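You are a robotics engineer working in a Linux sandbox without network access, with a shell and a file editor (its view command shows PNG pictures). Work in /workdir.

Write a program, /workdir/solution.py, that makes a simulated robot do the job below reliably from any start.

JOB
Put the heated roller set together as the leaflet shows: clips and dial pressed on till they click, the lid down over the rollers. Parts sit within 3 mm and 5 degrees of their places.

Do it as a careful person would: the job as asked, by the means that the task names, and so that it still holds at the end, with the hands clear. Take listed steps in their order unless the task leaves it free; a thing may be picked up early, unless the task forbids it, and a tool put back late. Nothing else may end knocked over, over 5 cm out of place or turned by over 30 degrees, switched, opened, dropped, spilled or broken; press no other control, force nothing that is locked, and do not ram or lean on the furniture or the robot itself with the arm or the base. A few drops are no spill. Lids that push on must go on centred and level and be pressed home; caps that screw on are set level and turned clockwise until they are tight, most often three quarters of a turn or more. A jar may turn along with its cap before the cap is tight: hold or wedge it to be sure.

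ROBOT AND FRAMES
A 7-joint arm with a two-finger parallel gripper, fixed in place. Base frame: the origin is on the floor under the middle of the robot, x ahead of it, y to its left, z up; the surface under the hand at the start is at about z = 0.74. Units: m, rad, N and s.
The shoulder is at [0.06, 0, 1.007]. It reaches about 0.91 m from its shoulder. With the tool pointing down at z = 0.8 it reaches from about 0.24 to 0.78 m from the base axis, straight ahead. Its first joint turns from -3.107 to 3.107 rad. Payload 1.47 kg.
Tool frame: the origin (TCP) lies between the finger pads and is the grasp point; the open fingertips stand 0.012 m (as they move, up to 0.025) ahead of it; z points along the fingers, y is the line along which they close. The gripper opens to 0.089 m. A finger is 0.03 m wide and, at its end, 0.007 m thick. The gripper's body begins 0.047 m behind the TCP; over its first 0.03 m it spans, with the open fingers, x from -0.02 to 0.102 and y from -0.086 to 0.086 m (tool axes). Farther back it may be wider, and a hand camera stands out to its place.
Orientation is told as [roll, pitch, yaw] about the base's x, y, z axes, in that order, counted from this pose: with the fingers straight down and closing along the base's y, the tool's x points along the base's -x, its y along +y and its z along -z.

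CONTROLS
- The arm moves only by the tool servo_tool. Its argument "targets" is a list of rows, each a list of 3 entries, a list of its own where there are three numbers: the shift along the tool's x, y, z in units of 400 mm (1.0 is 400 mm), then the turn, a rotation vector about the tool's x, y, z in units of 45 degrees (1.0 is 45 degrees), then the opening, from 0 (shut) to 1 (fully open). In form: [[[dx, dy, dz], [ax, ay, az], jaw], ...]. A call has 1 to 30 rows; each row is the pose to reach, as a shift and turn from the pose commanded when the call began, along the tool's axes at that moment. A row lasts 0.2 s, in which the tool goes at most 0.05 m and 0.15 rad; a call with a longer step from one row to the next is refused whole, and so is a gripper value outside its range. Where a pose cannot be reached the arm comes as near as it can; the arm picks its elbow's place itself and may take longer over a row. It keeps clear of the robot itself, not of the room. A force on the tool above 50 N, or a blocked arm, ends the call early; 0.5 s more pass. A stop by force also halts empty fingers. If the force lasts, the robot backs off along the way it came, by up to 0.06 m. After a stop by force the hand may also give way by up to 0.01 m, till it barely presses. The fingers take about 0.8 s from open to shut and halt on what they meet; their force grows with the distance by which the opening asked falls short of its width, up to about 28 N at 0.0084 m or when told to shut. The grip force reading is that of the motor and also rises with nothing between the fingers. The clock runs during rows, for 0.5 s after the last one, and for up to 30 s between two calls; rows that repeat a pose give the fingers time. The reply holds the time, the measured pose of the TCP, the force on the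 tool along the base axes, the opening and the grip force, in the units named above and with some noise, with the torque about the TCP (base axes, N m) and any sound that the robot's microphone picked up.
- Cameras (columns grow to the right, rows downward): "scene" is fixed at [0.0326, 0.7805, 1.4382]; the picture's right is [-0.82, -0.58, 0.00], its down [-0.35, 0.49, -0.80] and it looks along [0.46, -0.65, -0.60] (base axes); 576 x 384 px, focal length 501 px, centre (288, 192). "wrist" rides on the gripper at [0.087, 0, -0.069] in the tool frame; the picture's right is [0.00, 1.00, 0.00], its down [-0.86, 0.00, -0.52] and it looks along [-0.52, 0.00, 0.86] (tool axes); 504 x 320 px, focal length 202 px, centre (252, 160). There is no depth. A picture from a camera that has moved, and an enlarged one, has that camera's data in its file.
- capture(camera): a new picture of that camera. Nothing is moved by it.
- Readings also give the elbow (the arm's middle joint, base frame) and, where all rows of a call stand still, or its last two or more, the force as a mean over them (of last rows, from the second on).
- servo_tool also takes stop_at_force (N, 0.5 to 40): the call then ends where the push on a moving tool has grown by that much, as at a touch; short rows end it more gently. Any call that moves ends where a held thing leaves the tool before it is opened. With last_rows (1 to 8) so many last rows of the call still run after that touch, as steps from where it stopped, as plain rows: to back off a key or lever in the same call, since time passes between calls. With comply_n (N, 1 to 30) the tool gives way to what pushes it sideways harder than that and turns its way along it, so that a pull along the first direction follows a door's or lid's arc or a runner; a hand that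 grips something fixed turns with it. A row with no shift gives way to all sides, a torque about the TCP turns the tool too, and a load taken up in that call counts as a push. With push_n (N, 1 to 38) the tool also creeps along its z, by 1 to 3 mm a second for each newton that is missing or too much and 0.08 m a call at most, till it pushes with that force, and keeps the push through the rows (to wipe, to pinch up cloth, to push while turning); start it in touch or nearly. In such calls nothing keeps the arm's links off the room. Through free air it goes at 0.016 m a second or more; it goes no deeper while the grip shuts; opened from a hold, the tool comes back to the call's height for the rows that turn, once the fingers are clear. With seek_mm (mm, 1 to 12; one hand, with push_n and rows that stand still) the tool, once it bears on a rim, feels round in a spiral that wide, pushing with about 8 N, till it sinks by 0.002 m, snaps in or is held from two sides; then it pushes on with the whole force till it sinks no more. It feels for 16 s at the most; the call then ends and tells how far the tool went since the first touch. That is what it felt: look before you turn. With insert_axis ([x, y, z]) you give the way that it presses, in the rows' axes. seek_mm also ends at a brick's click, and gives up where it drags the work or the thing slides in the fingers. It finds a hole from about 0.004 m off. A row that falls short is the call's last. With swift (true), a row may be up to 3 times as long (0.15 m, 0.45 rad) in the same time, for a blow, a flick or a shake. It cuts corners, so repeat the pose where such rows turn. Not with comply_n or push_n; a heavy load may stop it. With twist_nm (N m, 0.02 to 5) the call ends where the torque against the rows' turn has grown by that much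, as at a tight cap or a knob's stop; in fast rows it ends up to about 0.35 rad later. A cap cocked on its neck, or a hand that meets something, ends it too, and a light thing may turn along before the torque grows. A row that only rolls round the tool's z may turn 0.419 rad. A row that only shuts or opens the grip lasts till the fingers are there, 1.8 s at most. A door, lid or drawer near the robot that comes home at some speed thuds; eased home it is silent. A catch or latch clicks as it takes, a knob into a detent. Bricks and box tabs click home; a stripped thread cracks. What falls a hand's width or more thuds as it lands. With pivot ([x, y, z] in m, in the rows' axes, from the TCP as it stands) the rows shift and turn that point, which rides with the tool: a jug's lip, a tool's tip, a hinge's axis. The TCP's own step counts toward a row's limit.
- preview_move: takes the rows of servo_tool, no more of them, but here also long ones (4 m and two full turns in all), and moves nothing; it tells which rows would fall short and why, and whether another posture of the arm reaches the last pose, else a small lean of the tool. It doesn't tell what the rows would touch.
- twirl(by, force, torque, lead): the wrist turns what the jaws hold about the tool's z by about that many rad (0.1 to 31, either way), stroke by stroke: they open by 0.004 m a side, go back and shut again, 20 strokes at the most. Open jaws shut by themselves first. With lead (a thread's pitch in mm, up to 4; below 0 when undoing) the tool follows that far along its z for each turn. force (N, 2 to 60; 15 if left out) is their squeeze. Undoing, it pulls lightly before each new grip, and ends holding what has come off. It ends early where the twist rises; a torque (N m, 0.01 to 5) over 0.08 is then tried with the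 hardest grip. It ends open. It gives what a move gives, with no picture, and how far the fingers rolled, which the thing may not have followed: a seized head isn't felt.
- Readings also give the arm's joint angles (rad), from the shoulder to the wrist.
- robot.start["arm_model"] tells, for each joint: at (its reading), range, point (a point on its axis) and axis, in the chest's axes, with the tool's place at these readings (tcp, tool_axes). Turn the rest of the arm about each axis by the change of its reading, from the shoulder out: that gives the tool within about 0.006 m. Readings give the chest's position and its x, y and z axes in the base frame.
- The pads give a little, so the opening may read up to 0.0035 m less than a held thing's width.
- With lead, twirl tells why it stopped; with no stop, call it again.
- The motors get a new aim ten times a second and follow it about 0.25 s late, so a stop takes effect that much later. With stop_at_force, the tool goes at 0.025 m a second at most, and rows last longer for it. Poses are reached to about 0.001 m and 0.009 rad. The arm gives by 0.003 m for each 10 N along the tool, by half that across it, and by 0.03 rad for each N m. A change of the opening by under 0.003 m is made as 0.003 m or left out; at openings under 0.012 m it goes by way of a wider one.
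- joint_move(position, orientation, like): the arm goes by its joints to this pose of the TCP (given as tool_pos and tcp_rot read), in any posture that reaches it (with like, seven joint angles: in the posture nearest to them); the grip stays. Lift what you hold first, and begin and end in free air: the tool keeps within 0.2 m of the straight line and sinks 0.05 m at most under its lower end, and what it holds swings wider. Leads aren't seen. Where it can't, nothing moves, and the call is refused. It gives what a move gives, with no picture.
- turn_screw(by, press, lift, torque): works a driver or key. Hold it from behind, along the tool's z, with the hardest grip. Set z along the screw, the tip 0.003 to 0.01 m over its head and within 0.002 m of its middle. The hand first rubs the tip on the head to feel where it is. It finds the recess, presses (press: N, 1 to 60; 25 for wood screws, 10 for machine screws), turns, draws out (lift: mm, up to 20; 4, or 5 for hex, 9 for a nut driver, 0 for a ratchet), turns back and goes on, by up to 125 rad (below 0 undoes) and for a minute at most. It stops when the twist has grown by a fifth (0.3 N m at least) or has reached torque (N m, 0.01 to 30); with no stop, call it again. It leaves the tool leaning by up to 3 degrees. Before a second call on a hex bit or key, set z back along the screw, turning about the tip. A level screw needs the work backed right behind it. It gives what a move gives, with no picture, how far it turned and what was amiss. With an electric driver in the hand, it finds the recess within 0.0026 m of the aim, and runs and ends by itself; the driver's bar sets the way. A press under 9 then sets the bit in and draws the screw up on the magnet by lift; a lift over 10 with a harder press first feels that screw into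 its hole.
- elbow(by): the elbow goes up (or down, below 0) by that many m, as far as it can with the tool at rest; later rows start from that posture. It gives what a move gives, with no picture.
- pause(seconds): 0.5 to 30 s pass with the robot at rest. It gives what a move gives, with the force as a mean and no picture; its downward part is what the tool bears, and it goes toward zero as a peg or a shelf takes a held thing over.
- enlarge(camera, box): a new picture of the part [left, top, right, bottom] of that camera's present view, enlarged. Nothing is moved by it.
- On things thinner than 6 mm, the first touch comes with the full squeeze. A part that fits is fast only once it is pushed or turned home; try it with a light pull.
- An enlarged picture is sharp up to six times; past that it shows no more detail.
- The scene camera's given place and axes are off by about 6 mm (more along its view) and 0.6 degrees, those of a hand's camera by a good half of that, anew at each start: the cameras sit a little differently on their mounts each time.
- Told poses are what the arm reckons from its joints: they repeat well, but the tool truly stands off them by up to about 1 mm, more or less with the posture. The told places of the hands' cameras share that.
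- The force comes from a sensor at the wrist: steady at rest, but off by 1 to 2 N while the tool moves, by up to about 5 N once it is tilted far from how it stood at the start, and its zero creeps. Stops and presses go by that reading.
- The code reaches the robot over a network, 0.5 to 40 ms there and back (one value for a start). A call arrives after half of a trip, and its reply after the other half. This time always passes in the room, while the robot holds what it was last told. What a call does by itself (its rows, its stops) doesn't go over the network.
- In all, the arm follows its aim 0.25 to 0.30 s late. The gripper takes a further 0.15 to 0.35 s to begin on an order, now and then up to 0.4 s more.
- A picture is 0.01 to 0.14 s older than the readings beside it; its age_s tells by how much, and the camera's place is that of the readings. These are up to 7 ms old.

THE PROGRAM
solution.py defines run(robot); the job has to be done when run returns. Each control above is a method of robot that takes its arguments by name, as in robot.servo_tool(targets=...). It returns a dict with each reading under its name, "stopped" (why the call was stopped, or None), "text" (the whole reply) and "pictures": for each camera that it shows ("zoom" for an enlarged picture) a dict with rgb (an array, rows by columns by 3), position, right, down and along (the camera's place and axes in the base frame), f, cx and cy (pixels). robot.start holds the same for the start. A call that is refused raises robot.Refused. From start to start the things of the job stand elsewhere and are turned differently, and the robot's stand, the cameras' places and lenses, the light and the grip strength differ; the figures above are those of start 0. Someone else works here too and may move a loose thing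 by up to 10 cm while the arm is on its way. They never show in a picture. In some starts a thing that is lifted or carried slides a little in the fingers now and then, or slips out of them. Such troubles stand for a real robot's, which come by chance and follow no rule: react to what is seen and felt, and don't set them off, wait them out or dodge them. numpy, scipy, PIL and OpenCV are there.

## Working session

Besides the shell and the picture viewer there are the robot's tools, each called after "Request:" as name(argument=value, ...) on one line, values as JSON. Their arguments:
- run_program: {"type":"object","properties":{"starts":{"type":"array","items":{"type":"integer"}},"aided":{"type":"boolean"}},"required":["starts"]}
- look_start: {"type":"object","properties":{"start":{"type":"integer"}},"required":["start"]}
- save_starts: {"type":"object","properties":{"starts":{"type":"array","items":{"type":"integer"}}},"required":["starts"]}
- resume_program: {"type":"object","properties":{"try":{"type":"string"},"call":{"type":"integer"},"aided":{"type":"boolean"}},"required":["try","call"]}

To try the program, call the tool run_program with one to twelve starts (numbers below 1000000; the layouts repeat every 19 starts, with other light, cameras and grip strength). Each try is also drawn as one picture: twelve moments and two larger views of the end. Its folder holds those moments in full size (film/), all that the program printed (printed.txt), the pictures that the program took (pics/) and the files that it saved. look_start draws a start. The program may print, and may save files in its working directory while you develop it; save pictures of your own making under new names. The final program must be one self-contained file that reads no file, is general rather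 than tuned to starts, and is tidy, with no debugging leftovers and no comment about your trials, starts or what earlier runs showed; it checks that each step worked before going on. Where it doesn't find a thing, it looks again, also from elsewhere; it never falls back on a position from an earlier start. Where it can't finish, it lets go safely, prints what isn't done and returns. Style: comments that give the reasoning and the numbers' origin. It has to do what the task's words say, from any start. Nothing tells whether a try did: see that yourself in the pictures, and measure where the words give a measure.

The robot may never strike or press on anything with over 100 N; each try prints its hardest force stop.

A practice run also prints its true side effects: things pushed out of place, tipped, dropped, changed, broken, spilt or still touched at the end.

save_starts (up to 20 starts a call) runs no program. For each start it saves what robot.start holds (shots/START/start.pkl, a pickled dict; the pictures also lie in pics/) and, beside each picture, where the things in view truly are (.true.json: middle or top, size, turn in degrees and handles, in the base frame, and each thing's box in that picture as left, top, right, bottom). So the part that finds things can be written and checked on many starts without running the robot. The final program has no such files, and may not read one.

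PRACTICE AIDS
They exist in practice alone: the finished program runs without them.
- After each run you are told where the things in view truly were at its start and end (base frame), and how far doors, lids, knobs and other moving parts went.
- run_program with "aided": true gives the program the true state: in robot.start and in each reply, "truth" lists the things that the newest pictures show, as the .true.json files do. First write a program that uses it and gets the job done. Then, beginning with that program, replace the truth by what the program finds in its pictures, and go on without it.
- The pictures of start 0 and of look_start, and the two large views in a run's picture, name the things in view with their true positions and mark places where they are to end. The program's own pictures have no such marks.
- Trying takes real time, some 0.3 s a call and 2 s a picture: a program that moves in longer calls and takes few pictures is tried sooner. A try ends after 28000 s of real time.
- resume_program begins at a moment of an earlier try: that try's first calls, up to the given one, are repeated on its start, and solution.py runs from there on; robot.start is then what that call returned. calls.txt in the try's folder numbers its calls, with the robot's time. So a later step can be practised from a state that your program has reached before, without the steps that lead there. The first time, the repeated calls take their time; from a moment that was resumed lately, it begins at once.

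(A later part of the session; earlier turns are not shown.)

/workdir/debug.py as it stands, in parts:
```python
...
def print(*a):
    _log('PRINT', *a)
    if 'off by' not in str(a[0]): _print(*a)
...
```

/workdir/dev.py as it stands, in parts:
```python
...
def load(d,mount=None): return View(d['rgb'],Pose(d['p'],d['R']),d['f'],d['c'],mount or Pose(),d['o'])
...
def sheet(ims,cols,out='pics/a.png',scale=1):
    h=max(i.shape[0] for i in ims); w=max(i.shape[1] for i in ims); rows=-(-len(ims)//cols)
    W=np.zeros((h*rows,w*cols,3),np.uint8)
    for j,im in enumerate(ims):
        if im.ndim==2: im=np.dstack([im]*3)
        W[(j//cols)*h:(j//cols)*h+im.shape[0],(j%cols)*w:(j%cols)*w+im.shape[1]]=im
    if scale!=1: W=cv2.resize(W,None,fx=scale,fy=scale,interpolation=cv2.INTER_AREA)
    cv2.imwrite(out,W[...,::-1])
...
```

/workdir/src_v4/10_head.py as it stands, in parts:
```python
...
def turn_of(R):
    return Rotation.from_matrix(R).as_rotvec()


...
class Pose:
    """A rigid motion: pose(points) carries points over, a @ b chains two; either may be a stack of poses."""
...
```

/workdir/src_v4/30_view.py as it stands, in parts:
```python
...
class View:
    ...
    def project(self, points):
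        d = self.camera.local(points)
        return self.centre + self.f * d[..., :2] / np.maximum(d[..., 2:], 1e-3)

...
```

```bash
cd /workdir; head -34 runs/027_start77/log.txt | cut -c1-170; python3 - <<'E'
from t_st import *
f=sorted(glob.glob('runs/027_start77/s0*.pkl'))[0]; d=pickle.load(open(f,'rb')); print([t for t in d['truth'] if 'lid' in t['name']]); print([(n,p,np.degrees(turn_of(R))) for n,p,R in d['loose']])
V=[load(v,Pose(*d['mount'])) for v in d['survey']]; ims=[]
for v in V[:6]:
    x,y=np.round(v.project(np.array([0.66,0.07,0.8]))).astype(int); ims.append(np.pad(v.rgb,((300,300),(300,300),(0,0)))[y+130:y+470,x+70:x+530].astype(np.uint8))
sheet(ims,3)
E
```

```text
[7]   warmer q0.74 [-0.1 -0.2 -0.3]mm [-0. -0.  0.]deg [ 0.6265 -0.0562  0.743 ] -90.2
[11]   look dial q0.95 [0.4 0.3 0.2]mm [-0.1  0.   0.3]deg [ 0.5326 -0.1407  0.7912]
[15]   gap large clip [0.661  0.0224] -0.4 yaw -90.5 [(-91.0, 0)]
[18]   gap large clip [ 0.6604 -0.0555] 0.2 yaw -89.9 [(-90.0, 0)]
[22]   gap large clip [ 0.6598 -0.1337] -0.8 yaw -90.9 [(-91.0, 0)]
[25]   gap small clip [0.5928 0.0317] 1.0 yaw -89.2 [(-89.0, 0)]
[28]   gap small clip [ 0.5931 -0.0268] 1.0 yaw -89.2 [(-89.0, 0)]
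[31]   gap small clip [ 0.5924 -0.0847] 0.8 yaw -89.4 [(-90.0, 0)]
[34]   gap small clip [ 0.5919 -0.1421] 0.4 yaw -89.8 [(-90.0, 0)]
[34] MOVE lid [0.7007 0.2447 0.8022] st1 cost 0.1 m0.004 L10 tw-6 w0.024 -> seat [ 0.6265 -0.0562  0.781 ] up1 L10 tw21 0s
[37]   look lid q0.87 [0.5 1.4 1.5]mm [-0.5  0.3  0. ]deg [0.7012 0.2461 0.8036]
[40]   feel 6 free=True off [ 0.3  0.4 -0.1] F [-0.1 -0.3  1. ] o0.0376 click=False
[45] PRINT Looking again: the lid slipped (staged).
[82]   warmer q0.07 [ 0.4  0.9 -0.1]mm [-0. -0.  0.]deg [ 0.4404 -0.0751  0.7431] 92.0
[82]   warmer q0.06 [ 0.5 -0.7  0.3]mm [0.  0.  0.1]deg [ 0.4405 -0.0247  0.7435] 88.1
[82]   warmer q0.07 [-0.2 -0.5 -0.4]mm [0.  0.  0.1]deg [ 0.4398 -0.1285  0.7428] 96.1
[82]   warmer q0.54 [-1.3 -0.6 -0.9]mm [ 0.  -0.   1.4]deg [ 0.6267 -0.0566  0.7423] -90.6
[82]   warmer q0.08 [0.4 0.8 1.7]mm [ 0.   0.  -0.2]deg [ 0.6044 -0.2832  0.7449] 171.8
[82]   warmer q0.06 [ 0.4 -0.4  0.4]mm [0.  0.  0.1]deg [0.4444 0.0276 0.7436] 80.1
[82]   warmer q0.07 [ 1.7  1.  -0.8]mm [-0. -0.  0.]deg [ 0.5537 -0.275   0.7424] 168.0
[82]   warmer q0.05 [-1.3  0.6  1.7]mm [ 0.   0.  -0.9]deg [ 0.6547 -0.2874  0.745 ] -176.9
[82]   warmer q0.17 [ 1.6 -1.9 -1.1]mm [ 0.  -0.  -1.3]deg [ 0.9256 -0.0739  0.7421] -97.3
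[82]   warmer q0.07 [-0.3  0.3 -0.1]mm [-0.  -0.  -0.4]deg [ 0.4477 -0.1797  0.7432] 103.6
[82]   warmer q0.15 [-1.3  0.2  0.3]mm [-0.   0.   0.2]deg [0.9267 0.0122 0.7435] -87.8
[82]   warmer q0.08 [-0.1 -0.4  0.6]mm [-0.   0.   0.2]deg [0.4599 0.0756 0.7438] 68.2
[82]   warmer q0.54 [ 0.1 -0.5 -0.7]mm [ 0.  -0.  -0.4]deg [ 0.6266 -0.0567  0.7423] -90.6
[82] STOCK missing {'lid': 1} loose 0 table 0.7432 mount [-0.0028 -0.0006 -0.003 ] minq 1.00
[118]   warmer q0.07 [ 0.8 -0.7  0.4]mm [ 0.  -0.   0.6]deg [ 0.4408 -0.0567  0.7437] 88.6
[118]   warmer q0.58 [-1.3 -0.7 -0.5]mm [ 0.  -0.   1.5]deg [ 0.6267 -0.0567  0.7427] -90.5
[118]   warmer q0.06 [ 0.3 -0.4 -0.2]mm [-0. -0.  0.]deg [ 0.4403 -0.0044  0.743 ] 88.0
[118]   warmer q0.07 [0.3 0.6 1.2]mm [-0.  -0.  -0.3]deg [ 0.4403 -0.1074  0.7444] 91.7
[118]   warmer q0.08 [ 0.7  0.7 -0.5]mm [-0.   0.   0.4]deg [ 0.6047 -0.2873  0.7427] 176.4
[118]   warmer q0.07 [0.5 0.  0.3]mm [0. 0. 0.]deg [0.4485 0.048  0.7436] 76.0
[118]   warmer q0.06 [0.9 0.9 0.1]mm [0.  0.  0.7]deg [ 0.5529 -0.2791  0.7433] 172.7
[{'name': 'warmer lid', 'centre': [0.676, 0.1, 0.823], 'size': [0.242, 0.14, 0.102], 'yaw': -78.0, 'tilt': 11, 'foot_top_z': [0.748, 0.898]}, {'name': 'warmer lid', 'centre': [0.662, 0.092, 0.915], 'size': [0.242, 0.14, 0.102], 'yaw': -91.0, 'tilt': 0, 'foot_top_z': [0.863, 0.966]}]
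[]
```

View /workdir/pics/a.png

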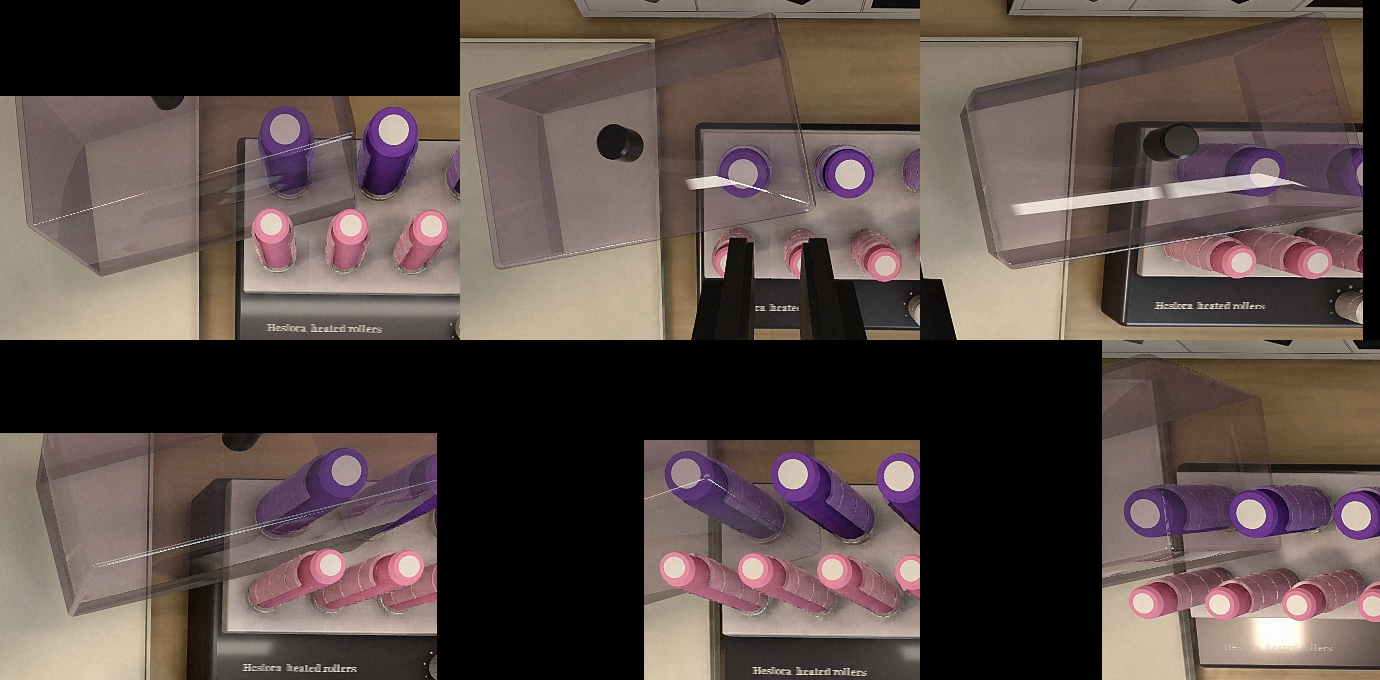

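```bash
cd /workdir; wc -l src/*.py; cat build.sh; cat exp8.py; cat src/80_job.py
```

```text
    84 src/10_head.py
   249 src/20_arm.py
   327 src/25_things.py
   124 src/30_view.py
   134 src/40_fit.py
   438 src/50_find.py
   217 src/60_scene.py
   182 src/70_plan.py
   320 src/80_job.py
  2075 total
#!/bin/bash
# build.sh [final]  -> solution.py
cd /workdir
if [ "$1" = final ]; then cat src/*.py > solution.py; else cat src/*.py debug.py > solution.py; fi
python3 -m py_compile solution.py && wc -l solution.py
_carry8 = Job.carry; _DONE8 = []
def _c8(self):
    arm = self.arm
    if self.move.part.kind is LID and not _DONE8:
        _DONE8.append(1); f = float(open('/workdir/exp.txt').read())
        goal = arm.hover(self.move.goal.pose @ arm.held.pose.inv()); rows = arm.line(goal, 0.005); arm.move(rows[int(f * (len(rows) - 1))])
        arm.held = None; arm.grip(0.05); arm.settle(); raise Trouble('the lid slipped (staged)')
    _carry8(self)
Job.carry = _c8


# ---------------------------------------------------------------- the job

class Job:
    def __init__(self, robot):
        self.arm = Arm(robot)
        self.eye = Eye(self.arm)
        self.scene = Scene(self.arm, self.eye)
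        self.planner = Planner(self.scene)
        self.move = None                        # the move under way
        self.moves_left = 100                   # twice what it takes if every clip has to be turned over

    # ---- close looks

    def refit(self, guesses, view, others=(), **leeway):
        """The best fit from some guesses, each tried by its colour's border first and by edges alone."""
        kind = guesses[0].kind
        masks = [colour_masks(view, self.scene.white)[kind.colour]] if kind.colour else None
        if kind is LID:                         # its top has a double edge, which is easily matched one off
            guesses = guesses + [Thing(LID, guesses[0].pose.raised(by)) for by in (-0.005, 0.005)]
        found = []
        for guess in guesses:
            for reaches in ((0.007, 0.005, 0.003, 0.0015, 0.001, 0.0006), (0.002, 0.0015, 0.001, 0.0006)):
                thing = fit(guess, [view], reaches=reaches, others=others, masks=masks, expected=guesses[0].pose, **leeway)
                if kind is DIAL and (thing := point_dial(thing, [view])).quality:
                    thing = fit(thing, [view], reaches=(0.001, 0.0006, 0.0006), others=others, **leeway)
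                found.append(thing)
        best = max(found, key=lambda thing: thing.quality)
        if isinstance(kind, Clip) and best.quality < 0.75:      # with its gap anywhere, 0.7 of a clip's outline fits
            least = 20 if best.stance or rocks(best) else 140   # from above, an arch fits a slight roll as well as none
            rolled = [fit(Thing(kind, best.pose @ Pose(R=yawed(roll))), [view], (0.003,) * 3 + (0.1,) * 3,
                          (0.003, 0.002, 0.0015, 0.001, 0.0006), others) for roll in rad(np.arange(least, 361 - least, 20))]
            better = [t for t in rolled if t.quality > best.quality + 0.12 and t.support > 1.15 * best.support]
            best = max(better or [best], key=lambda thing: thing.support * thing.quality)
        return best

    def look_at(self, part, view=None):
        """Measure a part from close by; it may have been moved since it was last seen."""
        view = view or self.eye.close(np.vstack([cube(corner, 0.012) for corner in part.corners()]))
        others = [thing for thing in self.scene.loose + self.scene.seated()
                  if np.linalg.norm(thing.middle - part.middle) > 0.001]
        seen = self.refit([part], view, others, **leeway(part, 0.004, 0.15))
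        if seen.quality < 0.45:
            raise Trouble(f"the {part.kind.name} is not where it was")
        return seen

    def look_in_hand(self):
        """Measure how the part sits in the fingers. The pads centre it and square it, but let it slide along them,
        turn about their closing line and roll about its own axis."""
        arm = self.arm
        self.check_grip()
        view = self.eye.close(arm.pose(np.vstack([cube(corner, 0.008) for corner in arm.held.corners()])))
        part, closing = Thing(arm.held.kind, arm.pose @ arm.held.pose), arm.pose.R[:, 1]
        along = part.pose.R[:, 2] if abs(part.pose.R[:, 2] @ closing) < 0.7 else part.pose.R[:, 1]
        across = unit(np.cross(closing, along))
        guesses = [Thing(part.kind, part.pose.raised(-sag)) for sag in (0, 0.006)]
        seen = self.refit(guesses, view, spread=(0.001, 0.003, 0.003, 0.1, 0.15, 0.015),
                          axes=np.c_[closing, np.cross(across, closing), across])
        if seen.quality < 0.4:
            raise Trouble(f"the {part.kind.name} does not sit in the fingers as it should")
        arm.held = Thing(part.kind, arm.pose.inv() @ seen.pose)

    def look_at_warmer(self, seat):
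        """Measure the warmer round a seat. The same camera has just measured the part from the same place, so
        the errors of arm and camera drop out between the two."""
        arm, scene = self.arm, self.scene
        half = (0.13, 0.08, 0) if seat.kind is LID else (0.07, 0.07, 0)
        view = self.eye.close(scene.warmer(cube((*seat.pose.p[:2], 0.07), half)))
        seen = fit(Thing(scene.assembly(), scene.warmer), [view], (0.003, 0.003, 0.001, 1e-4, 1e-4, 0.02),
                   (0.004, 0.002, 0.0015, 0.001), [Thing(arm.held.kind, arm.pose @ arm.held.pose)])
        if seen.quality < 0.45:
            raise Trouble("the warmer is not where it was")
        scene.warmer = seen.pose

    # ---- taking and setting down

    def check_grip(self):
        if self.arm.opening < self.move.grasp.width - 0.006:
            self.arm.drop()

    def size_up(self):
        """Go over the move's part and look at it. False if, as it truly lies, the planned grasp does not suit."""
        arm, move, loose = self.arm, self.move, self.scene.loose
        arm.travel(arm.hover(move.part.pose @ move.grasp.tool), jaw=FULL_OPENING)
        part = self.look_at(move.part)
        self.move = move._replace(part=part)
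        loose[:] = [part if thing is move.part else thing for thing in loose]
        turned = np.linalg.norm(turn_of(part.pose.R @ move.part.pose.R.T)) > rad(12)
        return not turned and self.planner.still_fits(part, part.pose @ move.grasp.tool, move.grasp.width)

    def grasp(self):
        """Down round the part, feeling the last of the way, and close the fingers on it."""
        arm, move, part = self.arm, self.move, self.move.part
        tool = part.pose @ move.grasp.tool
        over_it = part.corners()[:, 2].max() + 0.008 - hand_at(tool, move.opening)[:, 2].min()
        arm.lower(tool.raised(over_it + 0.012 * self.scene.on_warmer(part)), jaw=move.opening)
        if not arm.feel(tool, 6) and arm.pose.p[2] > tool.p[2] + 0.004:
            raise Trouble(f"the fingers met something on the way to the {part.kind.name}")
        held = Thing(part.kind, arm.pose.inv() @ part.pose)
        arm.grip(0)
        if abs(arm.opening - move.grasp.width) > 0.005:
            arm.grip(max(arm.opening + 0.008, move.opening))
            raise Trouble(f"the fingers did not close on the {part.kind.name} alone")
        arm.held = Thing(part.kind, held.pose.shifted((0, -held.middle[1] * (part.kind is not LID), 0)))

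    def roller_follows(self, roller):
        """Draw the clip up by 35 mm, which would leave its roller on the post even if it came along; see if it does."""
        arm, lift = self.arm, 0.035
        arm.move(arm.kin.drawn_in(arm.aim.raised(lift)), 0.005)
        view = self.eye.close(cube(roller.middle + lift / 2 * UP, (0.03, 0.03, 0.055)))
        stays, follows = (fit(Thing(roller.kind, roller.pose.raised(by)), [view], (0.002, 0.002, 0.003, 0.03, 0.03, 1e-4),
                              (0.003, 0.002, 0.001), [Thing(arm.held.kind, arm.pose @ arm.held.pose)]) for by in (0, lift))
        return follows.quality > stays.quality

    def take(self):
        """Pick the move's part up. False if it has to be planned anew."""
        arm, scene = self.arm, self.scene
        if not self.size_up():
            return False
        self.grasp()
        part, grasped = self.move.part, arm.aim
        scene.loose.remove(part)
        arm.relief = None if part.kind is LID else scene.relief()
        for roller in scene.seated():
            if isinstance(roller.kind, Roller) and np.linalg.norm(roller.middle - part.middle) < 0.01 and self.roller_follows(roller):
                arm.feel(grasped, 6)
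                self.let_go(self.move.opening, part.pose)
                self.planner.failed.append(grasped)
                return False
        if scene.on_warmer(part):               # gently, out from between the rollers
            arm.move(arm.kin.drawn_in(grasped.raised(0.06)), 0.005)
        arm.rise()
        self.check_grip()
        return True

    def carry(self):
        """Over the goal; there, see how the part sits. If it has turned much, or shifted so that the hand has no
        room, it goes to the table instead."""
        arm, goal = self.arm, self.move.goal
        arm.travel(arm.hover(goal.pose @ arm.held.pose.inv()))
        self.look_in_hand()
        tool = goal.pose @ arm.held.pose.inv()
        turned = np.linalg.norm(turn_of(arm.pose.R.T @ tool.R)) > rad(35)
        if turned or not self.planner.still_fits(Thing(arm.held.kind, goal.pose), tool, self.move.grasp.width):
            self.divert()

    def divert(self):
        """Carry the part to wherever it can be put down as it is held."""
        arm = self.arm
        move = self.planner.parking(self.move.part, self.move.grasp._replace(tool=arm.held.pose.inv()))
        if move is None:
            raise Trouble(f"there is no place to put the {arm.held.kind.name} down")
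        self.move = move
        arm.travel(arm.hover(move.goal.pose @ move.grasp.tool))

    def let_go(self, opening, pose=None):
        """Open and rise. What was held counts as loose, at that pose, till it is known to be seated."""
        if pose:
            self.scene.add(Thing(self.arm.held.kind, pose))
        self.arm.held = None
        self.arm.grip(opening)
        self.arm.rise()

    def set_down(self):
        """Onto the table or a board, by touch."""
        arm, pose = self.arm, self.move.goal.pose
        tool = pose @ arm.held.pose.inv()
        arm.lower(tool.raised(0.016))
        self.check_grip()
        arm.feel(tool.raised(-0.008), 3)
        self.let_go(self.move.release, pose)

    def free_hand(self):
        self.arm.relief = None
        self.arm.rise()
        if self.arm.held:
            self.divert()
            self.set_down()

    # ---- seating

    def slide_on(self, seat, twin):
        """Bring the part down toward its seat, and return the tool's pose for that. A part that stops over 4 mm
        short has caught on a rim, and is drawn back if feeling round does not help; but a clip that is 12 mm or
        more onto its roller is cocked, and would take the roller along."""
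        arm = self.arm
        depth = seat.mouth - seat.pose.p[2]
        for _ in range(3):
            self.look_at_warmer(seat)
            tool = self.scene.warmer @ seat.pose @ twin @ arm.held.pose.inv()
            arm.lower(tool.raised(depth + 0.006))
            self.check_grip()
            arm.feel(tool.raised(-0.004), 8)
            if arm.pose.p[2] > tool.p[2] + 0.004:
                tool = Pose((*arm.seek(), tool.p[2]), tool.R)
            self.check_grip()
            if arm.pose.p[2] < tool.p[2] + (depth - 0.012 if isinstance(seat.kind, Clip) else 0.004):
                return tool
            arm.rise()
            self.look_in_hand()
        raise Trouble(f"the {seat.kind.name} does not go on")

    def plan_in_place(self, part, seat):
        """A move that takes a part where it sits and leaves it square on its seat."""
        for _ in self.planner.tiers():
            self.move = self.planner.move(part, [Goal(self.scene.warmer @ seat.pose, seat, 0)])
            if self.move:
                return
        raise Trouble(f"there is no room to work on the {seat.kind.name}")

    def press_with_fingertips(self, seat):
        """A part slides in the fingers at 15 to 20 N, which may be too little for the click: push on its top.
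        On a clip's thin wall the tips only stay if they squeeze the roller, and slide down it."""
        arm, kind = self.arm, seat.kind
        part = Thing(kind, self.scene.warmer @ seat.pose)
        self.plan_in_place(part, seat)
        R = (part.pose @ self.move.grasp.tool).R
        width = 0 if kind is DIAL else 2 * kind.radius - 0.0058
        corner = -np.sign(R[2, 0]) * (PAD_HALF - 0.003) * (abs(R[2, 0]) > 0.1)      # leaning pads touch with that
        home = Pose(part.pose((0, 0, kind.height)) - R @ (corner, 0, fingertip(width)), R)
        arm.travel(arm.hover(home), jaw=width and width + 0.008)
        arm.lower(home.raised(0.022))
        arm.feel(home.raised(0.004), 6)
        if width:
            arm.grip(width - 0.003)
        arm.push(home.raised(-0.002), 28)
        self.let_go(width and width + 0.008)

    def seat(self):
        """A clip clicks at 13 to 16 N and the dial at 18 to 20 N. What does not is taken off again, and a clip
        is then tried with its other end down."""
        arm, scene, seat, kind = self.arm, self.scene, self.move.goal.seat, self.move.part.kind
        twin = (scene.warmer @ seat.pose).inv() @ self.move.goal.pose
        arm.clicked = False
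        tool = self.slide_on(seat, twin)
        force = arm.push(tool, 22) if seat.clicks and arm.pose.p[2] < tool.p[2] + 0.004 else 0     # let go, it drops down
        pose = scene.warmer @ seat.pose
        self.let_go(self.move.release, pose @ twin)
        if seat.clicks and not arm.clicked and (kind is DIAL or force < 20):
            self.press_with_fingertips(seat)
        part = scene.loose.pop()
        if not seat.clicks:
            seen = self.look_at(part)
            if np.linalg.norm(seen.middle - part.middle) > 0.0025:
                return scene.add(seen)
        elif not arm.clicked:
            return scene.add(part if kind is DIAL else Thing(seat.kind.tried, pose @ kind.over))
        scene.filled.append(seat)

    def square(self, seat):
        """Turn the dial or a clip if it is off by over 2 of the 5 degrees allowed; a clip's roller turns with it on
        the post. True if it was square as it stood."""
        arm, scene = self.arm, self.scene
        part = Thing(seat.kind, scene.warmer @ seat.pose)
        part = self.look_at(part, scene.look_down_on(seat)) if seat.kind is DIAL else scene.inspect_post(seat)
        if part is None:
            raise Trouble(f"a {seat.kind.name} is not on its roller")
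        angle = wrap(part.pose.yaw - scene.warmer.yaw)
        if abs(angle) < rad(2):
            return True
        self.plan_in_place(part, seat)
        self.size_up()
        self.grasp()
        axis, arm.held = Pose((arm.pose @ arm.held.pose).p), None
        arm.move(axis @ Pose(R=yawed(-angle)) @ axis.inv() @ arm.aim, rest=1)
        self.let_go(self.move.release)
        return False

    def square_all(self):
        """Till one whole round finds nothing to turn: turning one part might brush the next."""
        for _ in range(4):
            self.scene.locate_warmer()
            if all([self.square(seat) for seat in self.scene.filled[:] if seat.clicks]):
                return
        raise Trouble("the dial and the clips do not stay square")

    # ---- the whole

    def work(self):
        """Go on from the present state; any Trouble leads back here, to a fresh look at the table."""
        scene = self.scene
        self.free_hand()
        scene.survey()
        for step in STEPS:
            if step[0].kind is LID:
                self.square_all()
            while seats := [seat for seat in step if seat not in scene.filled]:
                parts = [part for part in scene.loose if any(seat.takes(part.kind) for seat in seats)]
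                self.moves_left -= 1
                self.move = self.planner.next_move([part for part in parts if scene.on_warmer(part)] or parts, seats)
                if self.move is None or self.moves_left < 0:
                    raise Trouble(f"no {seats[0].kind.name} can be brought to its place")
                if self.take():
                    self.carry()
                    self.seat() if self.move.goal.seat else self.set_down()

    def leave(self):
        """Empty the hand and take it well away from the things."""
        self.free_hand()
        self.arm.travel(Pose((0.40, 0, self.arm.table + 0.33), tool_axes(0, 0)))


def run(robot):
    job, setbacks = Job(robot), 0
    while setbacks < 12:                        # in a row, with no part seated between them
        seated = len(job.scene.filled)
        try:
            job.work()
            break
        except (Trouble, robot.Refused) as trouble:
            print(f"Looking again: {trouble}.")
            job.planner.failed.append(job.arm.target)
            setbacks = 1 if len(job.scene.filled) > seated else setbacks + 1
    try:
        job.leave()
    except (Trouble, robot.Refused) as trouble:
        print(f"The hand is not clear: {trouble}.")
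    left = collections.Counter(seat.kind.name for step in STEPS for seat in step if seat not in job.scene.filled)
    print("Not done; not in place: " + ", ".join(f"{n} x {name}" for name, n in left.items()) if left else "Done.")
```

```bash
cd /workdir; cat src/60_scene.py; grep -n "^def \|^class " src/50_find.py; sed -n '/^def find_lid/,/^def find_dial/p' src/50_find.py
```

```text
# ---------------------------------------------------------------- what stands where

# Places of the camera (x, y) 0.4 m over the table, and the tool's lean. With the fingers all but shut, the middle
# and the sides together show most of the table twice; the rest is for things that those do not find.
MIDDLE = [(0.46, 0, 30), (0.68, 0, 25)]
SIDES = [(0.68, 0.32, 25), (0.46, 0.32, 30), (0.46, -0.32, 30), (0.68, -0.32, 25)]
ELSEWHERE = [(0.58, -0.42, 30), (0.74, -0.16, 32), (0.74, 0.16, 32), (0.58, 0.42, 30), (0.40, 0.16, 15), (0.40, -0.16, 15)]
COLOURS = {"pink": (SMALL_CLIP, SMALL_ROLLER), "purple": (LARGE_CLIP, LARGE_ROLLER)}


class Scene:
    """The table as last seen, kept up to date as parts are moved."""

    def __init__(self, arm, eye):
        self.arm, self.eye = arm, eye
        self.filled = []                        # seats that have their parts
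        self.loose = []
        self.warmer = self.white = self.ground = None
        self.calibrated = False
        self.barred = []                        # places for the camera that the arm did not get to
        self.far = 0                            # the greatest x at which a thing stood at first

    def assembly(self):
        return Warmer([Thing(seat.kind, seat.pose) for seat in self.filled if seat.kind is not LID])

    def seated(self):
        return [Thing(seat.kind, self.warmer @ seat.pose) for seat in self.filled]

    def on_warmer(self, part):
        return box_distance(self.warmer.local(part.middle) * (1, 1, 0), *BODY) <= 0

    def stock(self):
        """By name, how many more parts are known, seated or loose, than the set has."""
        count = collections.Counter(part.kind.name for part in self.loose + self.seated())
        count.subtract(seat.kind.name for step in STEPS for seat in step)
        return count

    def missing(self):
        return -self.stock()

    def surplus(self):
        return +self.stock()

    def add(self, part):
        self.loose.append(part)
        self.arm.headroom = max(self.arm.headroom, part.corners()[:, 2].max() + 0.015 - self.arm.table)

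    def floor(self, points):
        """The height at which a part would rest."""
        level = self.warmer.local(points) * (1, 1, 0)
        return np.select([box_distance(level, *box) <= 0 for box in (PLATE_BOX, BODY)],
                         [self.arm.table + PLATE, self.arm.table + DECK], self.ground.floor(points))

    def view_from(self, x, y, height, lean=30):
        """A picture with the camera at this place over the table and the fingers all but shut."""
        R = tool_axes(0, rad(lean))
        self.arm.travel(self.arm.kin.drawn_in(Pose((x, y, self.arm.table + height) - R @ CAMERA.p, R)), jaw=0.014)
        return self.eye.doubled()

    def locate_warmer(self):
        """Measure it as a whole, which gives its yaw best: pressing parts on may have shifted it."""
        view = self.view_from(*self.warmer.p[:2] - (0.03, 0), 0.3)
        seen = fit(Thing(self.assembly(), self.warmer), [view], (0.004, 0.004, 0.0005, 1e-4, 1e-4, 0.03), (0.005, 0.003, 0.002, 0.001))
        if seen.quality < 0.45:
            raise Trouble("the warmer is not where it was")
        self.warmer = seen.pose

    def look_from(self, places):
        """Walls may stand at the table's ends: the camera keeps 0.17 m from those, as far as they have been seen."""
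        right, left = self.ground.ends if self.ground else (-0.4, 0.4)
        views = []
        for x, y, lean in [place for place in places if place not in self.barred]:
            self.barred.append((x, y, lean))
            views.append(self.view_from(x, np.clip(y, right + 0.17, left - 0.17), 0.4, lean))
            self.barred.pop()
        return views

    def survey(self):
        """Look over the whole table; if something is missing, onto the rollers and from further places too."""
        views, before = self.look_from(MIDDLE), self.loose
        if self.ground is None and (warmer := find_warmer(views, self.arm.table, BARE_WARMER, None)):
            self.ground = Ground(views, plate_white(views, warmer.pose), self.arm.table)
        for places in (SIDES, ELSEWHERE):
            views += self.look_from(places)
            warmer = find_warmer(views, self.arm.table, self.assembly(), self.warmer)
            if warmer is None:
                continue
            if not self.calibrated:
                warmer = self.calibrate(warmer)
                for view in views:
                    view.remount(self.eye.mount)
            self.warmer = warmer.pose
            self.take_stock(views)
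            self.search_posts()
            if not self.missing():
                break
        if warmer is None:
            raise Trouble("the warmer is not to be seen")
        for part, old in itertools.product(self.loose, before):     # what is known of a clip's ends stays known
            if old.kind.name == part.kind.name and np.linalg.norm(old.middle - part.middle) < 0.006 and old.kind is not part.kind:
                part.pose = max((part.pose @ twin for twin in part.kind.twins), key=lambda pose: pose.R[:, 2] @ old.pose.R[:, 2])
                part.kind = old.kind

    def calibrate(self, warmer):
        """The camera sits a little off its told place: measure that on the dots, and the table's height with it."""
        sightings = []
        for tool in dot_poses(self.arm, warmer):
            self.arm.travel(tool)
            view = self.eye.close(cube(warmer.pose(SPINDLE), (0.038, 0.038, 0)))
            sightings.append((view, find_dots(view, warmer)))
        good = [sighting for sighting in sightings if sighting[1]]
        if len(good) < 5 or not sightings[-1][1]:
            raise Trouble("the warmer's dots are not where they were")
        mount, pose, miss = calibrate(good, warmer)
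        if miss > 0.0035:                       # the arm's own error explains up to some 2 mm
            raise Trouble("the warmer did not keep still")
        self.eye.mount, self.arm.table, self.calibrated = mount, pose.p[2], True
        return Thing(warmer.kind, pose)

    def take_stock(self, views):
        self.white = plate_white(views, self.warmer)
        self.ground = Ground(views, self.white, self.arm.table)
        self.loose = []
        wanted, floors = self.missing(), self.arm.table + np.array([0, BOARD, DECK])
        found = [find_lid(views, floors[1:]) if LID.name in wanted else None,
                 find_dial(views, self.white, floors) if DIAL.name in wanted else None]
        for part in filter(None, found):
            self.add(part)
        for colour, kinds in COLOURS.items():
            search = PartSearch(views, self.white, colour, Thing(BARE_WARMER, self.warmer), self.loose + self.seated(), self.floor)
            for part in search.run(kinds):
                self.add(part)
            for kind in kinds:
                for part in search.run([kind], self.missing()[kind.name]) if kind.name in self.missing() else ():
                    self.add(part)
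            self.ground.add_heap(search.rest())
        things = self.loose + [Thing(BARE_WARMER, self.warmer)]
        self.far = self.far or max(thing.corners()[:, 0].max() for thing in things)
        area = (self.ground.front + 0.02, self.ground.ends[0] + 0.02), (self.far + 0.04, self.ground.ends[1] - 0.02)
        if DIAL.name in self.missing() and (dial := find_fallen_dial(views, self.white, things, self.floor, area)):
            self.add(dial)

    def look_down_on(self, seat):
        """A close view from straight over a seat, between the open fingers."""
        pose = self.warmer @ seat.pose
        R = tool_axes(np.arctan2(pose.p[1], pose.p[0]), LOOK_DOWN)
        self.arm.travel(self.arm.hover(Pose(pose.p - R @ (CAMERA @ self.eye.mount).p, R)), jaw=FULL_OPENING)
        return self.eye.close(cube(pose((0, 0, seat.kind.height)), (0.03, 0.03, 0)))

    def inspect_post(self, seat):
        """Look down on a clip's seat. Returns the clip that is on the roller there, if any; what is not there
        no longer counts as seated."""
        under = ROLLER_SEATS[CLIP_SEATS.index(seat)]
        view, angle = self.look_down_on(seat), None
        if roller := find_roller(view, self.white, Thing(under.kind, self.warmer @ under.pose)):
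            clip = Thing(seat.kind, roller.pose.raised(FLANGE))
            angle = find_gap(view, self.white, clip)
        self.filled = [s for s in self.filled if (s is not under or roller) and (s is not seat or angle is not None)]
        return None if angle is None else Thing(seat.kind, clip.pose @ Pose(R=yawed(angle)))

    def search_posts(self):
        """A clip that sits loosely on a roller hardly shows from afar, nor does a roller that is gone."""
        for under, seat in zip(ROLLER_SEATS, CLIP_SEATS):
            if under in self.filled and any(seat.kind.name[:5] in name for name in self.missing() + self.surplus()):
                clip = self.inspect_post(seat)
                if clip and seat not in self.filled:
                    self.loose = [part for part in self.loose if np.linalg.norm(part.middle - clip.middle) > 0.012] + [clip]

    def clearance(self, points, spare):
        """How near the points come to what must not be touched, and to loose things. The part that is being
        handled, and a roller under it, stand at the point spare and do not count."""
        x, y, z = points.T
        # The leaflet stands 0.03 m or more behind all else and leans back by 30 degrees; walls may stand at the
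        # table's ends. A floor can be neared more closely than things, as its height is known best.
        fixed = min((max(self.far, spare[0]) + 0.025 + 0.5 * (z - self.arm.table) - x).min(), y.min() - self.ground.ends[0],
                    self.ground.ends[1] - y.max(), (z - self.ground.top(points)).min() + 0.003)
        low = points[z < self.arm.table + self.arm.headroom]

        def nearest(things):
            gaps = [0.01]
            for thing in things:
                middle = thing.middle
                if np.hypot(*(middle - spare)[:2]) > 0.008:
                    near = low[np.hypot(low[:, 0] - middle[0], low[:, 1] - middle[1]) < thing.kind.extent + 0.01]
                    gaps += [thing.distance(near).min()] if len(near) else []
            return min(gaps)

        on_warmer = self.warmer.local(low)
        on_warmer = on_warmer[np.hypot(on_warmer[:, 0], on_warmer[:, 1]) < 0.19]
        return (min(fixed, BARE_WARMER.distance(on_warmer).min(initial=1), nearest(self.seated())),
                min(nearest(self.loose), self.ground.heap_distance(points).min()))

    def relief(self):
        """The height over each point at which a part is carried: 0.02 m over all that stands within 0.04 m of it.
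        The lower it is carried, the less far it tumbles if it slips."""
        ground = self.ground
        leaflet = self.arm.table + np.clip(2 * (ground.grid[..., 0] - self.far - 0.025), 0.015, 0.1)
        tops = np.max([ground.tops, ground.heap_tops, leaflet], 0)
        warmer = Thing(BARE_WARMER, self.warmer)
        for thing in self.loose + [warmer]:
            corners, mask = thing.corners(), np.zeros(tops.shape, np.uint8)
            fill(mask, np.transpose(ground.cells(corners))[:, ::-1], 1)
            tops = np.maximum(tops, mask * (self.arm.table + PLATE + 0.060 if thing is warmer else corners[:, 2].max()))
        tops = cv2.dilate(tops, cv2.getStructuringElement(cv2.MORPH_ELLIPSE, (21, 21))) + 0.02
        return lambda points: tops[ground.cells(points)]

    def free_spots(self):
        """Roomy places on the bare table, near the robot, where a part can be stood to take it anew."""
        grid = self.ground.grid
        room = cv2.distanceTransform(np.pad(self.ground.bare, 1).astype(np.uint8), cv2.DIST_L2, 5)[1:-1, 1:-1] * Ground.STEP
        for thing in self.loose + [Thing(BARE_WARMER, self.warmer)]:
            room = np.minimum(room, thing.distance(grid + 0.015 * UP))
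        reach = np.hypot(grid[..., 0], grid[..., 1])            # at 0.5 m the hand can lean both ways
        handy = np.minimum(room, 0.09) - 0.3 * (np.abs(reach - 0.5) + self.ground.exposure(grid)) - 0.1 * np.abs(grid[..., 1] + 0.1)
        return [spot for score, spot in peaks(np.where(room > 0.045, handy, -np.inf), grid, 0.12, 3) if np.isfinite(score)]
8:def peaks(score, grid, apart, count):
17:def find_warmer(views, table, kind, last_seen):
43:def plate_white(views, warmer):
49:def find_dots(view, warmer):
70:def dot_poses(arm, warmer, count=7):
97:def calibrate(sightings, warmer):
117:class Ground:
179:def find_lid(views, floors):
208:def point_dial(dial, views):
225:def find_dial(views, white, floors):
246:def find_fallen_dial(views, white, known, floor, area):
270:def find_roller(view, white, roller):
277:def find_gap(view, white, clip):
300:def attitudes(kind, step, rolls=range(0, 360, 30), tilts=(90,)):
313:def rocks(part):
318:def leeway(part, shift, swing):
329:class PartSearch:
def find_lid(views, floors):
    """The knob is a spot darker than all round it, which all views put at one place; the edges tell the yaw."""
    step = 0.003
    radius = np.linalg.norm(level_grid((-0.033, -0.033), (0.034, 0.034), step, 0), axis=-1)

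    def edginess(lid):
        outlines = [(view, *visible_outline(lid, view)[1:]) for view in views]
        return sum(np.minimum(edge_strength(view, pixels, normals, np.arange(-8, 9) / 2).max(1), 4).sum()
                   for view, pixels, normals in outlines if len(pixels))

    found = []
    for floor in floors:
        grid = level_grid(*WORKSPACE, step, floor + 0.091)
        darkness = np.full(grid.shape[:2], np.inf)
        for view in views:
            pixels = view.project(grid)
            grey = cv2.blur(sample(np.log(view.smooth.max(-1) + 10), pixels), (4, 4))
            around = cv2.erode(grey, (np.abs(radius - 0.030) < 0.002).astype(np.uint8))
            darkness = np.where(grow(~view.sees(pixels), 0.038 / step), darkness, np.minimum(darkness, around - grey))
        darkness = cv2.GaussianBlur(np.where(np.isfinite(darkness), np.maximum(darkness, 0), 0), (0, 0), 0.006 / step)
        for _, knob in peaks(darkness, grid, 0.04, 4):
            guess = max((Thing(LID, Pose(knob - 0.091 * UP, yawed(a))) for a in rad(np.arange(0, 180, 3))), key=edginess)
            for shift in itertools.product((-0.005, 0.005), (-0.005, 0.005), (0,)):     # a glint may shift the spot
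                found.append(fit(Thing(LID, guess.pose.shifted(shift)), views, (0.01, 0.01, 0.005, 0.03, 0.03, 0.1),
                                 (0.012, 0.008, 0.004, 0.002, 0.0015)))
    lid = max(found, key=lambda thing: thing.quality)
    return lid if lid.quality > 0.35 else None


def point_dial(dial, views):
    """Turn the dial about its axis till its pointer lies on the reddest radius. If its top is in view and shows
    no red, this is not how it lies: its quality is then 0."""
    angles = rad(np.arange(0, 360, 2))
    radii = np.array([[yawed(a) @ (0, r, DIAL.height) for r in np.linspace(0.004, 0.010, 7)] for a in angles])
    total, count = np.zeros(len(angles)), np.zeros(len(angles))
    for view in views:
        pixels = view.project(dial.pose(radii))
        seen = view.sees(pixels) & (unit(dial.pose.local(view.camera.p))[2] > 0.35)
        total += (sample(view.chroma[..., 0], pixels) * seen).sum(1)
        count += seen.sum(1)
    red = total / np.maximum(count, 1)
    if red.max() - np.median(red) < 0.05:
        return Thing(DIAL, dial.pose, dial.quality * (count.min() == 0 and dial.stance < 1))
    return Thing(DIAL, dial.pose @ Pose(R=yawed(angles[red.argmax()])), dial.quality)


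def find_dial(views, white, floors):
```

```bash
cd /workdir; cat src/70_plan.py
```

```text
# ---------------------------------------------------------------- choosing grasps

Grasp = collections.namedtuple("Grasp", "tool width cost")          # tool: its pose in the part's frame
Goal = collections.namedtuple("Goal", "pose seat cost")             # without a seat: a stop on the table
Move = collections.namedtuple("Move", "cost part grasp opening goal release")
ROOM = ((0.004, 0), (0.0015, 0), (0.001, 0.006))                    # gap kept round the hand; how far loose parts may be brushed


def pinch(frame, lean, width, depth, cost=0.0, most=0.007):
    """A grasp that closes along the frame's y, leans toward its x and has the pads' lowest edge depth under its
    origin. Leaning pads reach down with a corner, so that corner is brought nearer to the origin, by up to most."""
    R = tool_axes(0, lean)
    x = np.clip(-PAD_HALF * lean / rad(45), -most, most)
    point = (0, 0, (PAD_HALF - abs(x)) * np.sin(abs(lean)) - depth)
    return Grasp(frame @ Pose(point - R @ (x, 0, fingertip(width)), R), width, cost)


def grasps(part):
    """Flat pads hold a round wall at any lean about the line along which they close."""
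    kind = part.kind
    if part.stance:
        end = Pose() if part.stance > 0 else kind.over
        depth = min(0.024, kind.height - kind.wall[0] - 0.0035)     # the pads end 3.5 mm over what is below
        turns = [(a, 0) for a in range(0, 360, 15)]
        if isinstance(kind, Clip):              # the wall goes on for 39 degrees past its widest line
            turns = [(side + a, (a / 35) ** 4) for side in (0, 180) for a in (0, -15, 15, -28, 28, -38, 38)]
        for (a, cost), lean in itertools.product(turns, (0, 10, 20, 30, 40, 50, -15, -30, -40)):
            yield pinch(end @ Pose((0, 0, kind.height), yawed(rad(a + 90))), rad(lean), 2 * kind.radius, depth, cost)
        return
    axis = part.pose.R[:, 2]
    side = unit(np.cross(UP, axis))
    depth = min(0.012, part.middle[2] - part.corners()[:, 2].min() - 0.0025)
    walled = not isinstance(kind, Clip) or abs(side @ part.pose.R[:, 1]) < np.cos(HALF_GAP)     # on both sides
    for way, (lift, cost) in itertools.product((1, -1), ((0, 0), (0.004, 1))):      # less deep, if the floor is uneven
        along = part.pose.inv() @ Pose(part.middle, np.c_[way * axis, way * side, np.cross(axis, side)])
        for lean, shift in itertools.product((0, 15, 25, 30, 35, 45, 50, 55, 60), (0, -0.007, 0.007)):
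            for sign in (1, -1)[:1 + bool(lean)] if walled else ():
                yield pinch(along @ Pose((shift, 0, 0)), rad(sign * lean), 2 * kind.radius, depth - lift,
                            cost + 30 * abs(shift), 0.02)
        if isinstance(kind, Clip):              # by its two ends
            for lean in (0, 15, 30, 40, -15, -30):
                yield pinch(along @ Pose(R=yawed(rad(90))), rad(lean), kind.height, depth - lift, cost + 0.3)


def odd_grasps(part, count=12000):
    """Any hold at all, for a part that has fallen where the usual ones have no room. The pads may cover as little
    as 4 mm of a wall or of a clip's end faces, and may be 10 degrees askew: a light part turns to suit them."""
    kind, rng = part.kind, np.random.default_rng(0)
    for _ in range(count):
        if isinstance(kind, Clip) and rng.random() < 0.5:
            point = yawed(rng.uniform(-1, 1) * (kind.half_arc - 0.3)) @ (0, kind.radius - 0.0013, kind.height / 2)
            closing, width = UP, kind.height
        else:
            point = UP * rng.uniform(kind.wall[0] + 0.004, kind.wall[1] - 0.004)
            closing, width = yawed(rng.uniform(-1, 1) * (kind.half_arc - np.pi / 2))[0], 2 * kind.radius
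        y = unit(closing * rng.choice((-1, 1)) + rng.uniform(-0.12, 0.12, 3))
        down = part.pose.R.T @ np.r_[rng.normal(0, 0.5, 2), -1]
        z = unit(down - (down @ y) * y)
        R, x, depth = np.c_[np.cross(y, z), y, z], rng.uniform(-0.012, 0.012), rng.uniform(0.004, 0.012)
        yield Grasp(Pose(point - R @ (x, 0, fingertip(width) - depth), R), width, 60 * (abs(x) + 0.012 - depth))


class Planner:
    """Finds the next move: straight to a seat, or by way of the table where no one grasp serves both ends."""

    def __init__(self, scene):
        self.scene, self.kin = scene, scene.arm.kin
        self.failed = []                        # tool poses over places where it went wrong; others are tried first
        self.margin, self.brush = ROOM[-1]
        self.checked = {}                       # the same poses come up again and again in one search

    def tiers(self):
        """Runs a search with less and less room round the hand, till the caller has what it needs."""
        for self.margin, self.brush in ROOM:
            self.checked = {}
            yield

    def strain(self, tools):
        """How awkward each of a stack of tool poses is: by its lean, the wrist's twist and the arm's stretch."""
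        lean, wrist = np.arccos(np.minimum(-tools.R[:, 2, 2], 1)), self.kin.wrist(tools)
        twist = wrap(tools.yaw - np.arctan2(wrist[:, 1], wrist[:, 0]))
        stretch = np.maximum(0, np.abs(self.kin.stretch(tools) - 0.43) - 0.15)
        cost = 0.5 * ((lean / rad(45)) ** 2 + (twist / rad(120)) ** 4 + (stretch / 0.05) ** 2)
        for bad in self.failed:
            cost += 2 * (np.hypot(*(tools.p - bad.p).T[:2]) < 0.03) * ((tools.R * bad.R).sum((1, 2)) > 2.85)
        return np.where((lean < rad(66)) & self.kin.reaches(tools), cost, np.inf)

    def opening(self, tool, width, spare):
        key = tuple(np.r_[tool.p, tool.R.ravel(), width].round(4))
        if key not in self.checked:
            self.checked[key] = self.widest_opening(tool, width, spare)
        return self.checked[key]

    def widest_opening(self, tool, width, spare):
        """The widest useful opening at which the hand has room in this pose, or None. The joints keep 0.1 rad
        more than they need, as the true pose will differ a little."""
        for opening in (width + 0.014, width + 0.007):
            fixed, loose = self.scene.clearance(hand_at(tool, opening), spare)
            if fixed > self.margin and loose > self.margin - self.brush:
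                q = self.kin.solve(tool, 0.3)
                if q is None or self.kin.solve(self.scene.arm.hover(tool), 0.3) is None:
                    return None
                elbow, wrist = self.kin.forward(q)[1][[3, 5]]
                forearm = wrist + np.outer((0, 0.05, 0.10, 0.15), unit(elbow - wrist))[:, None] + 0.06 * BALL
                return opening if min(self.scene.clearance(forearm.reshape(-1, 3), spare)) > 0.005 else None
        return None

    def still_fits(self, part, tool, width):
        """Whether a planned grasp has any room left, now that the part has been measured."""
        fixed, loose = self.scene.clearance(hand_at(tool, width + 0.007), part.middle)
        return fixed > 0 and loose > -0.008 and self.kin.solve(tool) is not None

    def move(self, part, goals, held=None, holds=grasps):
        """The cheapest move of this part to one of the goals, or None; held is the grasp, if it has one already."""
        goals = [goal._replace(pose=goal.pose @ twin) for goal in goals for twin in part.kind.twins]
        ends, end_costs = stack([goal.pose for goal in goals]), [goal.cost for goal in goals]
        options = [held] if held else list(holds(part))
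        costs = [0] if held else self.strain(part.pose @ stack([g.tool for g in options])) + [g.cost for g in options]
        best = Move(np.inf, *[None] * 5)
        for cost, grasp in sorted(zip(costs, options), key=lambda option: option[0]):
            if cost >= best.cost:
                break
            totals = cost + self.strain(ends @ grasp.tool) + end_costs
            better = [k for k in np.argsort(totals)[:None if held else 10] if totals[k] < best.cost - 0.05]
            opening = better and (1 if held else self.opening(part.pose @ grasp.tool, grasp.width, part.middle))
            for k in better if opening else ():
                release = self.opening(goals[k].pose @ grasp.tool, grasp.width, Thing(part.kind, goals[k].pose).middle)
                if release:
                    tight = 0.3 * (opening < grasp.width + 0.01)
                    best = min(best, Move(totals[k] + tight, part, grasp, opening, goals[k], release), key=lambda m: m.cost)
                    break
        return best if best.part else None

    def stops(self, kind, stance, onward):
        """Poses of that stance on the table from which the part can go on to one of the onward goals."""
        things = [Thing(kind, pose.shifted(spot)) for spot in self.scene.free_spots() for pose in attitudes(kind, 45, (0, 180))]
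        moves = [self.move(thing, onward) for thing in things if thing.stance == stance and kind is not LID]
        return [Goal(move.part.pose, None, move.cost + 0.7 + 5 * self.scene.ground.exposure(move.part.middle)) for move in moves if move]

    def next_move(self, parts, seats):
        """One grasp turns a part by a right angle at most, so the way back from a seat leads over a stop on its
        foot, one lying and one on its head. Each stop counts as much as an awkward pose. Room is better than none,
        and loose parts are brushed aside only when nothing else is left."""
        for _ in self.tiers():
            goals = {part.kind: [Goal(self.scene.warmer @ seat.pose, seat, 0) for seat in seats if seat.takes(part.kind)]
                     for part in parts}
            moves = [self.move(part, goals[part.kind]) for part in parts]
            for count, stance in enumerate((1, 0, -1), 1):
                if any(move and move.cost < 1.5 * count for move in moves):
                    break
                stops = {kind: self.stops(kind, stance, onward) for kind, onward in goals.items()}
                goals = {kind: onward + stops[kind] for kind, onward in goals.items()}
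                moves += [self.move(part, stops[part.kind]) for part in parts]
            if any(moves):
                return min(filter(None, moves), key=lambda move: move.cost)
        return self.rescue(parts)

    def rescue(self, parts):
        """A move that just gets one of the parts out into the open, as it lies; or None."""
        for part in (part for _ in self.tiers() for part in parts):
            resting = Pose(-np.r_[part.middle[:2], part.corners()[:, 2].min()]) @ part.pose
            goals = [Goal(Pose(spot, yawed(a)) @ resting, None, 0) for spot in self.scene.free_spots() for a in rad(np.arange(0, 360, 45))]
            if move := part.kind is not LID and self.move(part, goals, holds=odd_grasps):
                return move
        return None

    def parking(self, part, grasp):
        """A move to the table for a part that is in the fingers already, or back to where it was; or None.
        Laid down at any roll, a clip finds its rest by itself. At the worst the fingers point straight down,
        and it is let go however it hangs in them."""
        goals = [Goal(part.pose, None, 2)] * (part.kind is LID or not self.scene.on_warmer(part))
        hanging = Pose(R=tool_axes(0, 0)) @ grasp.tool.inv()
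        hanging = hanging.raised(max(fingertip(grasp.width) + 0.004, -hanging(part.kind.corners)[:, 2].min()))
        for spot in self.scene.free_spots() * (part.kind is not LID):
            goals += [Goal(pose.shifted(spot), None, 2 * (pose.R[2, 2] < 0.9) + 2 * abs(pose.R[2, 0]))
                      for pose in attitudes(part.kind, 30, range(0, 360, 15))] + [Goal(hanging.shifted(spot), None, 10)]
        for _ in self.tiers():
            if move := self.move(part, goals, grasp):
                return move
        return None
```

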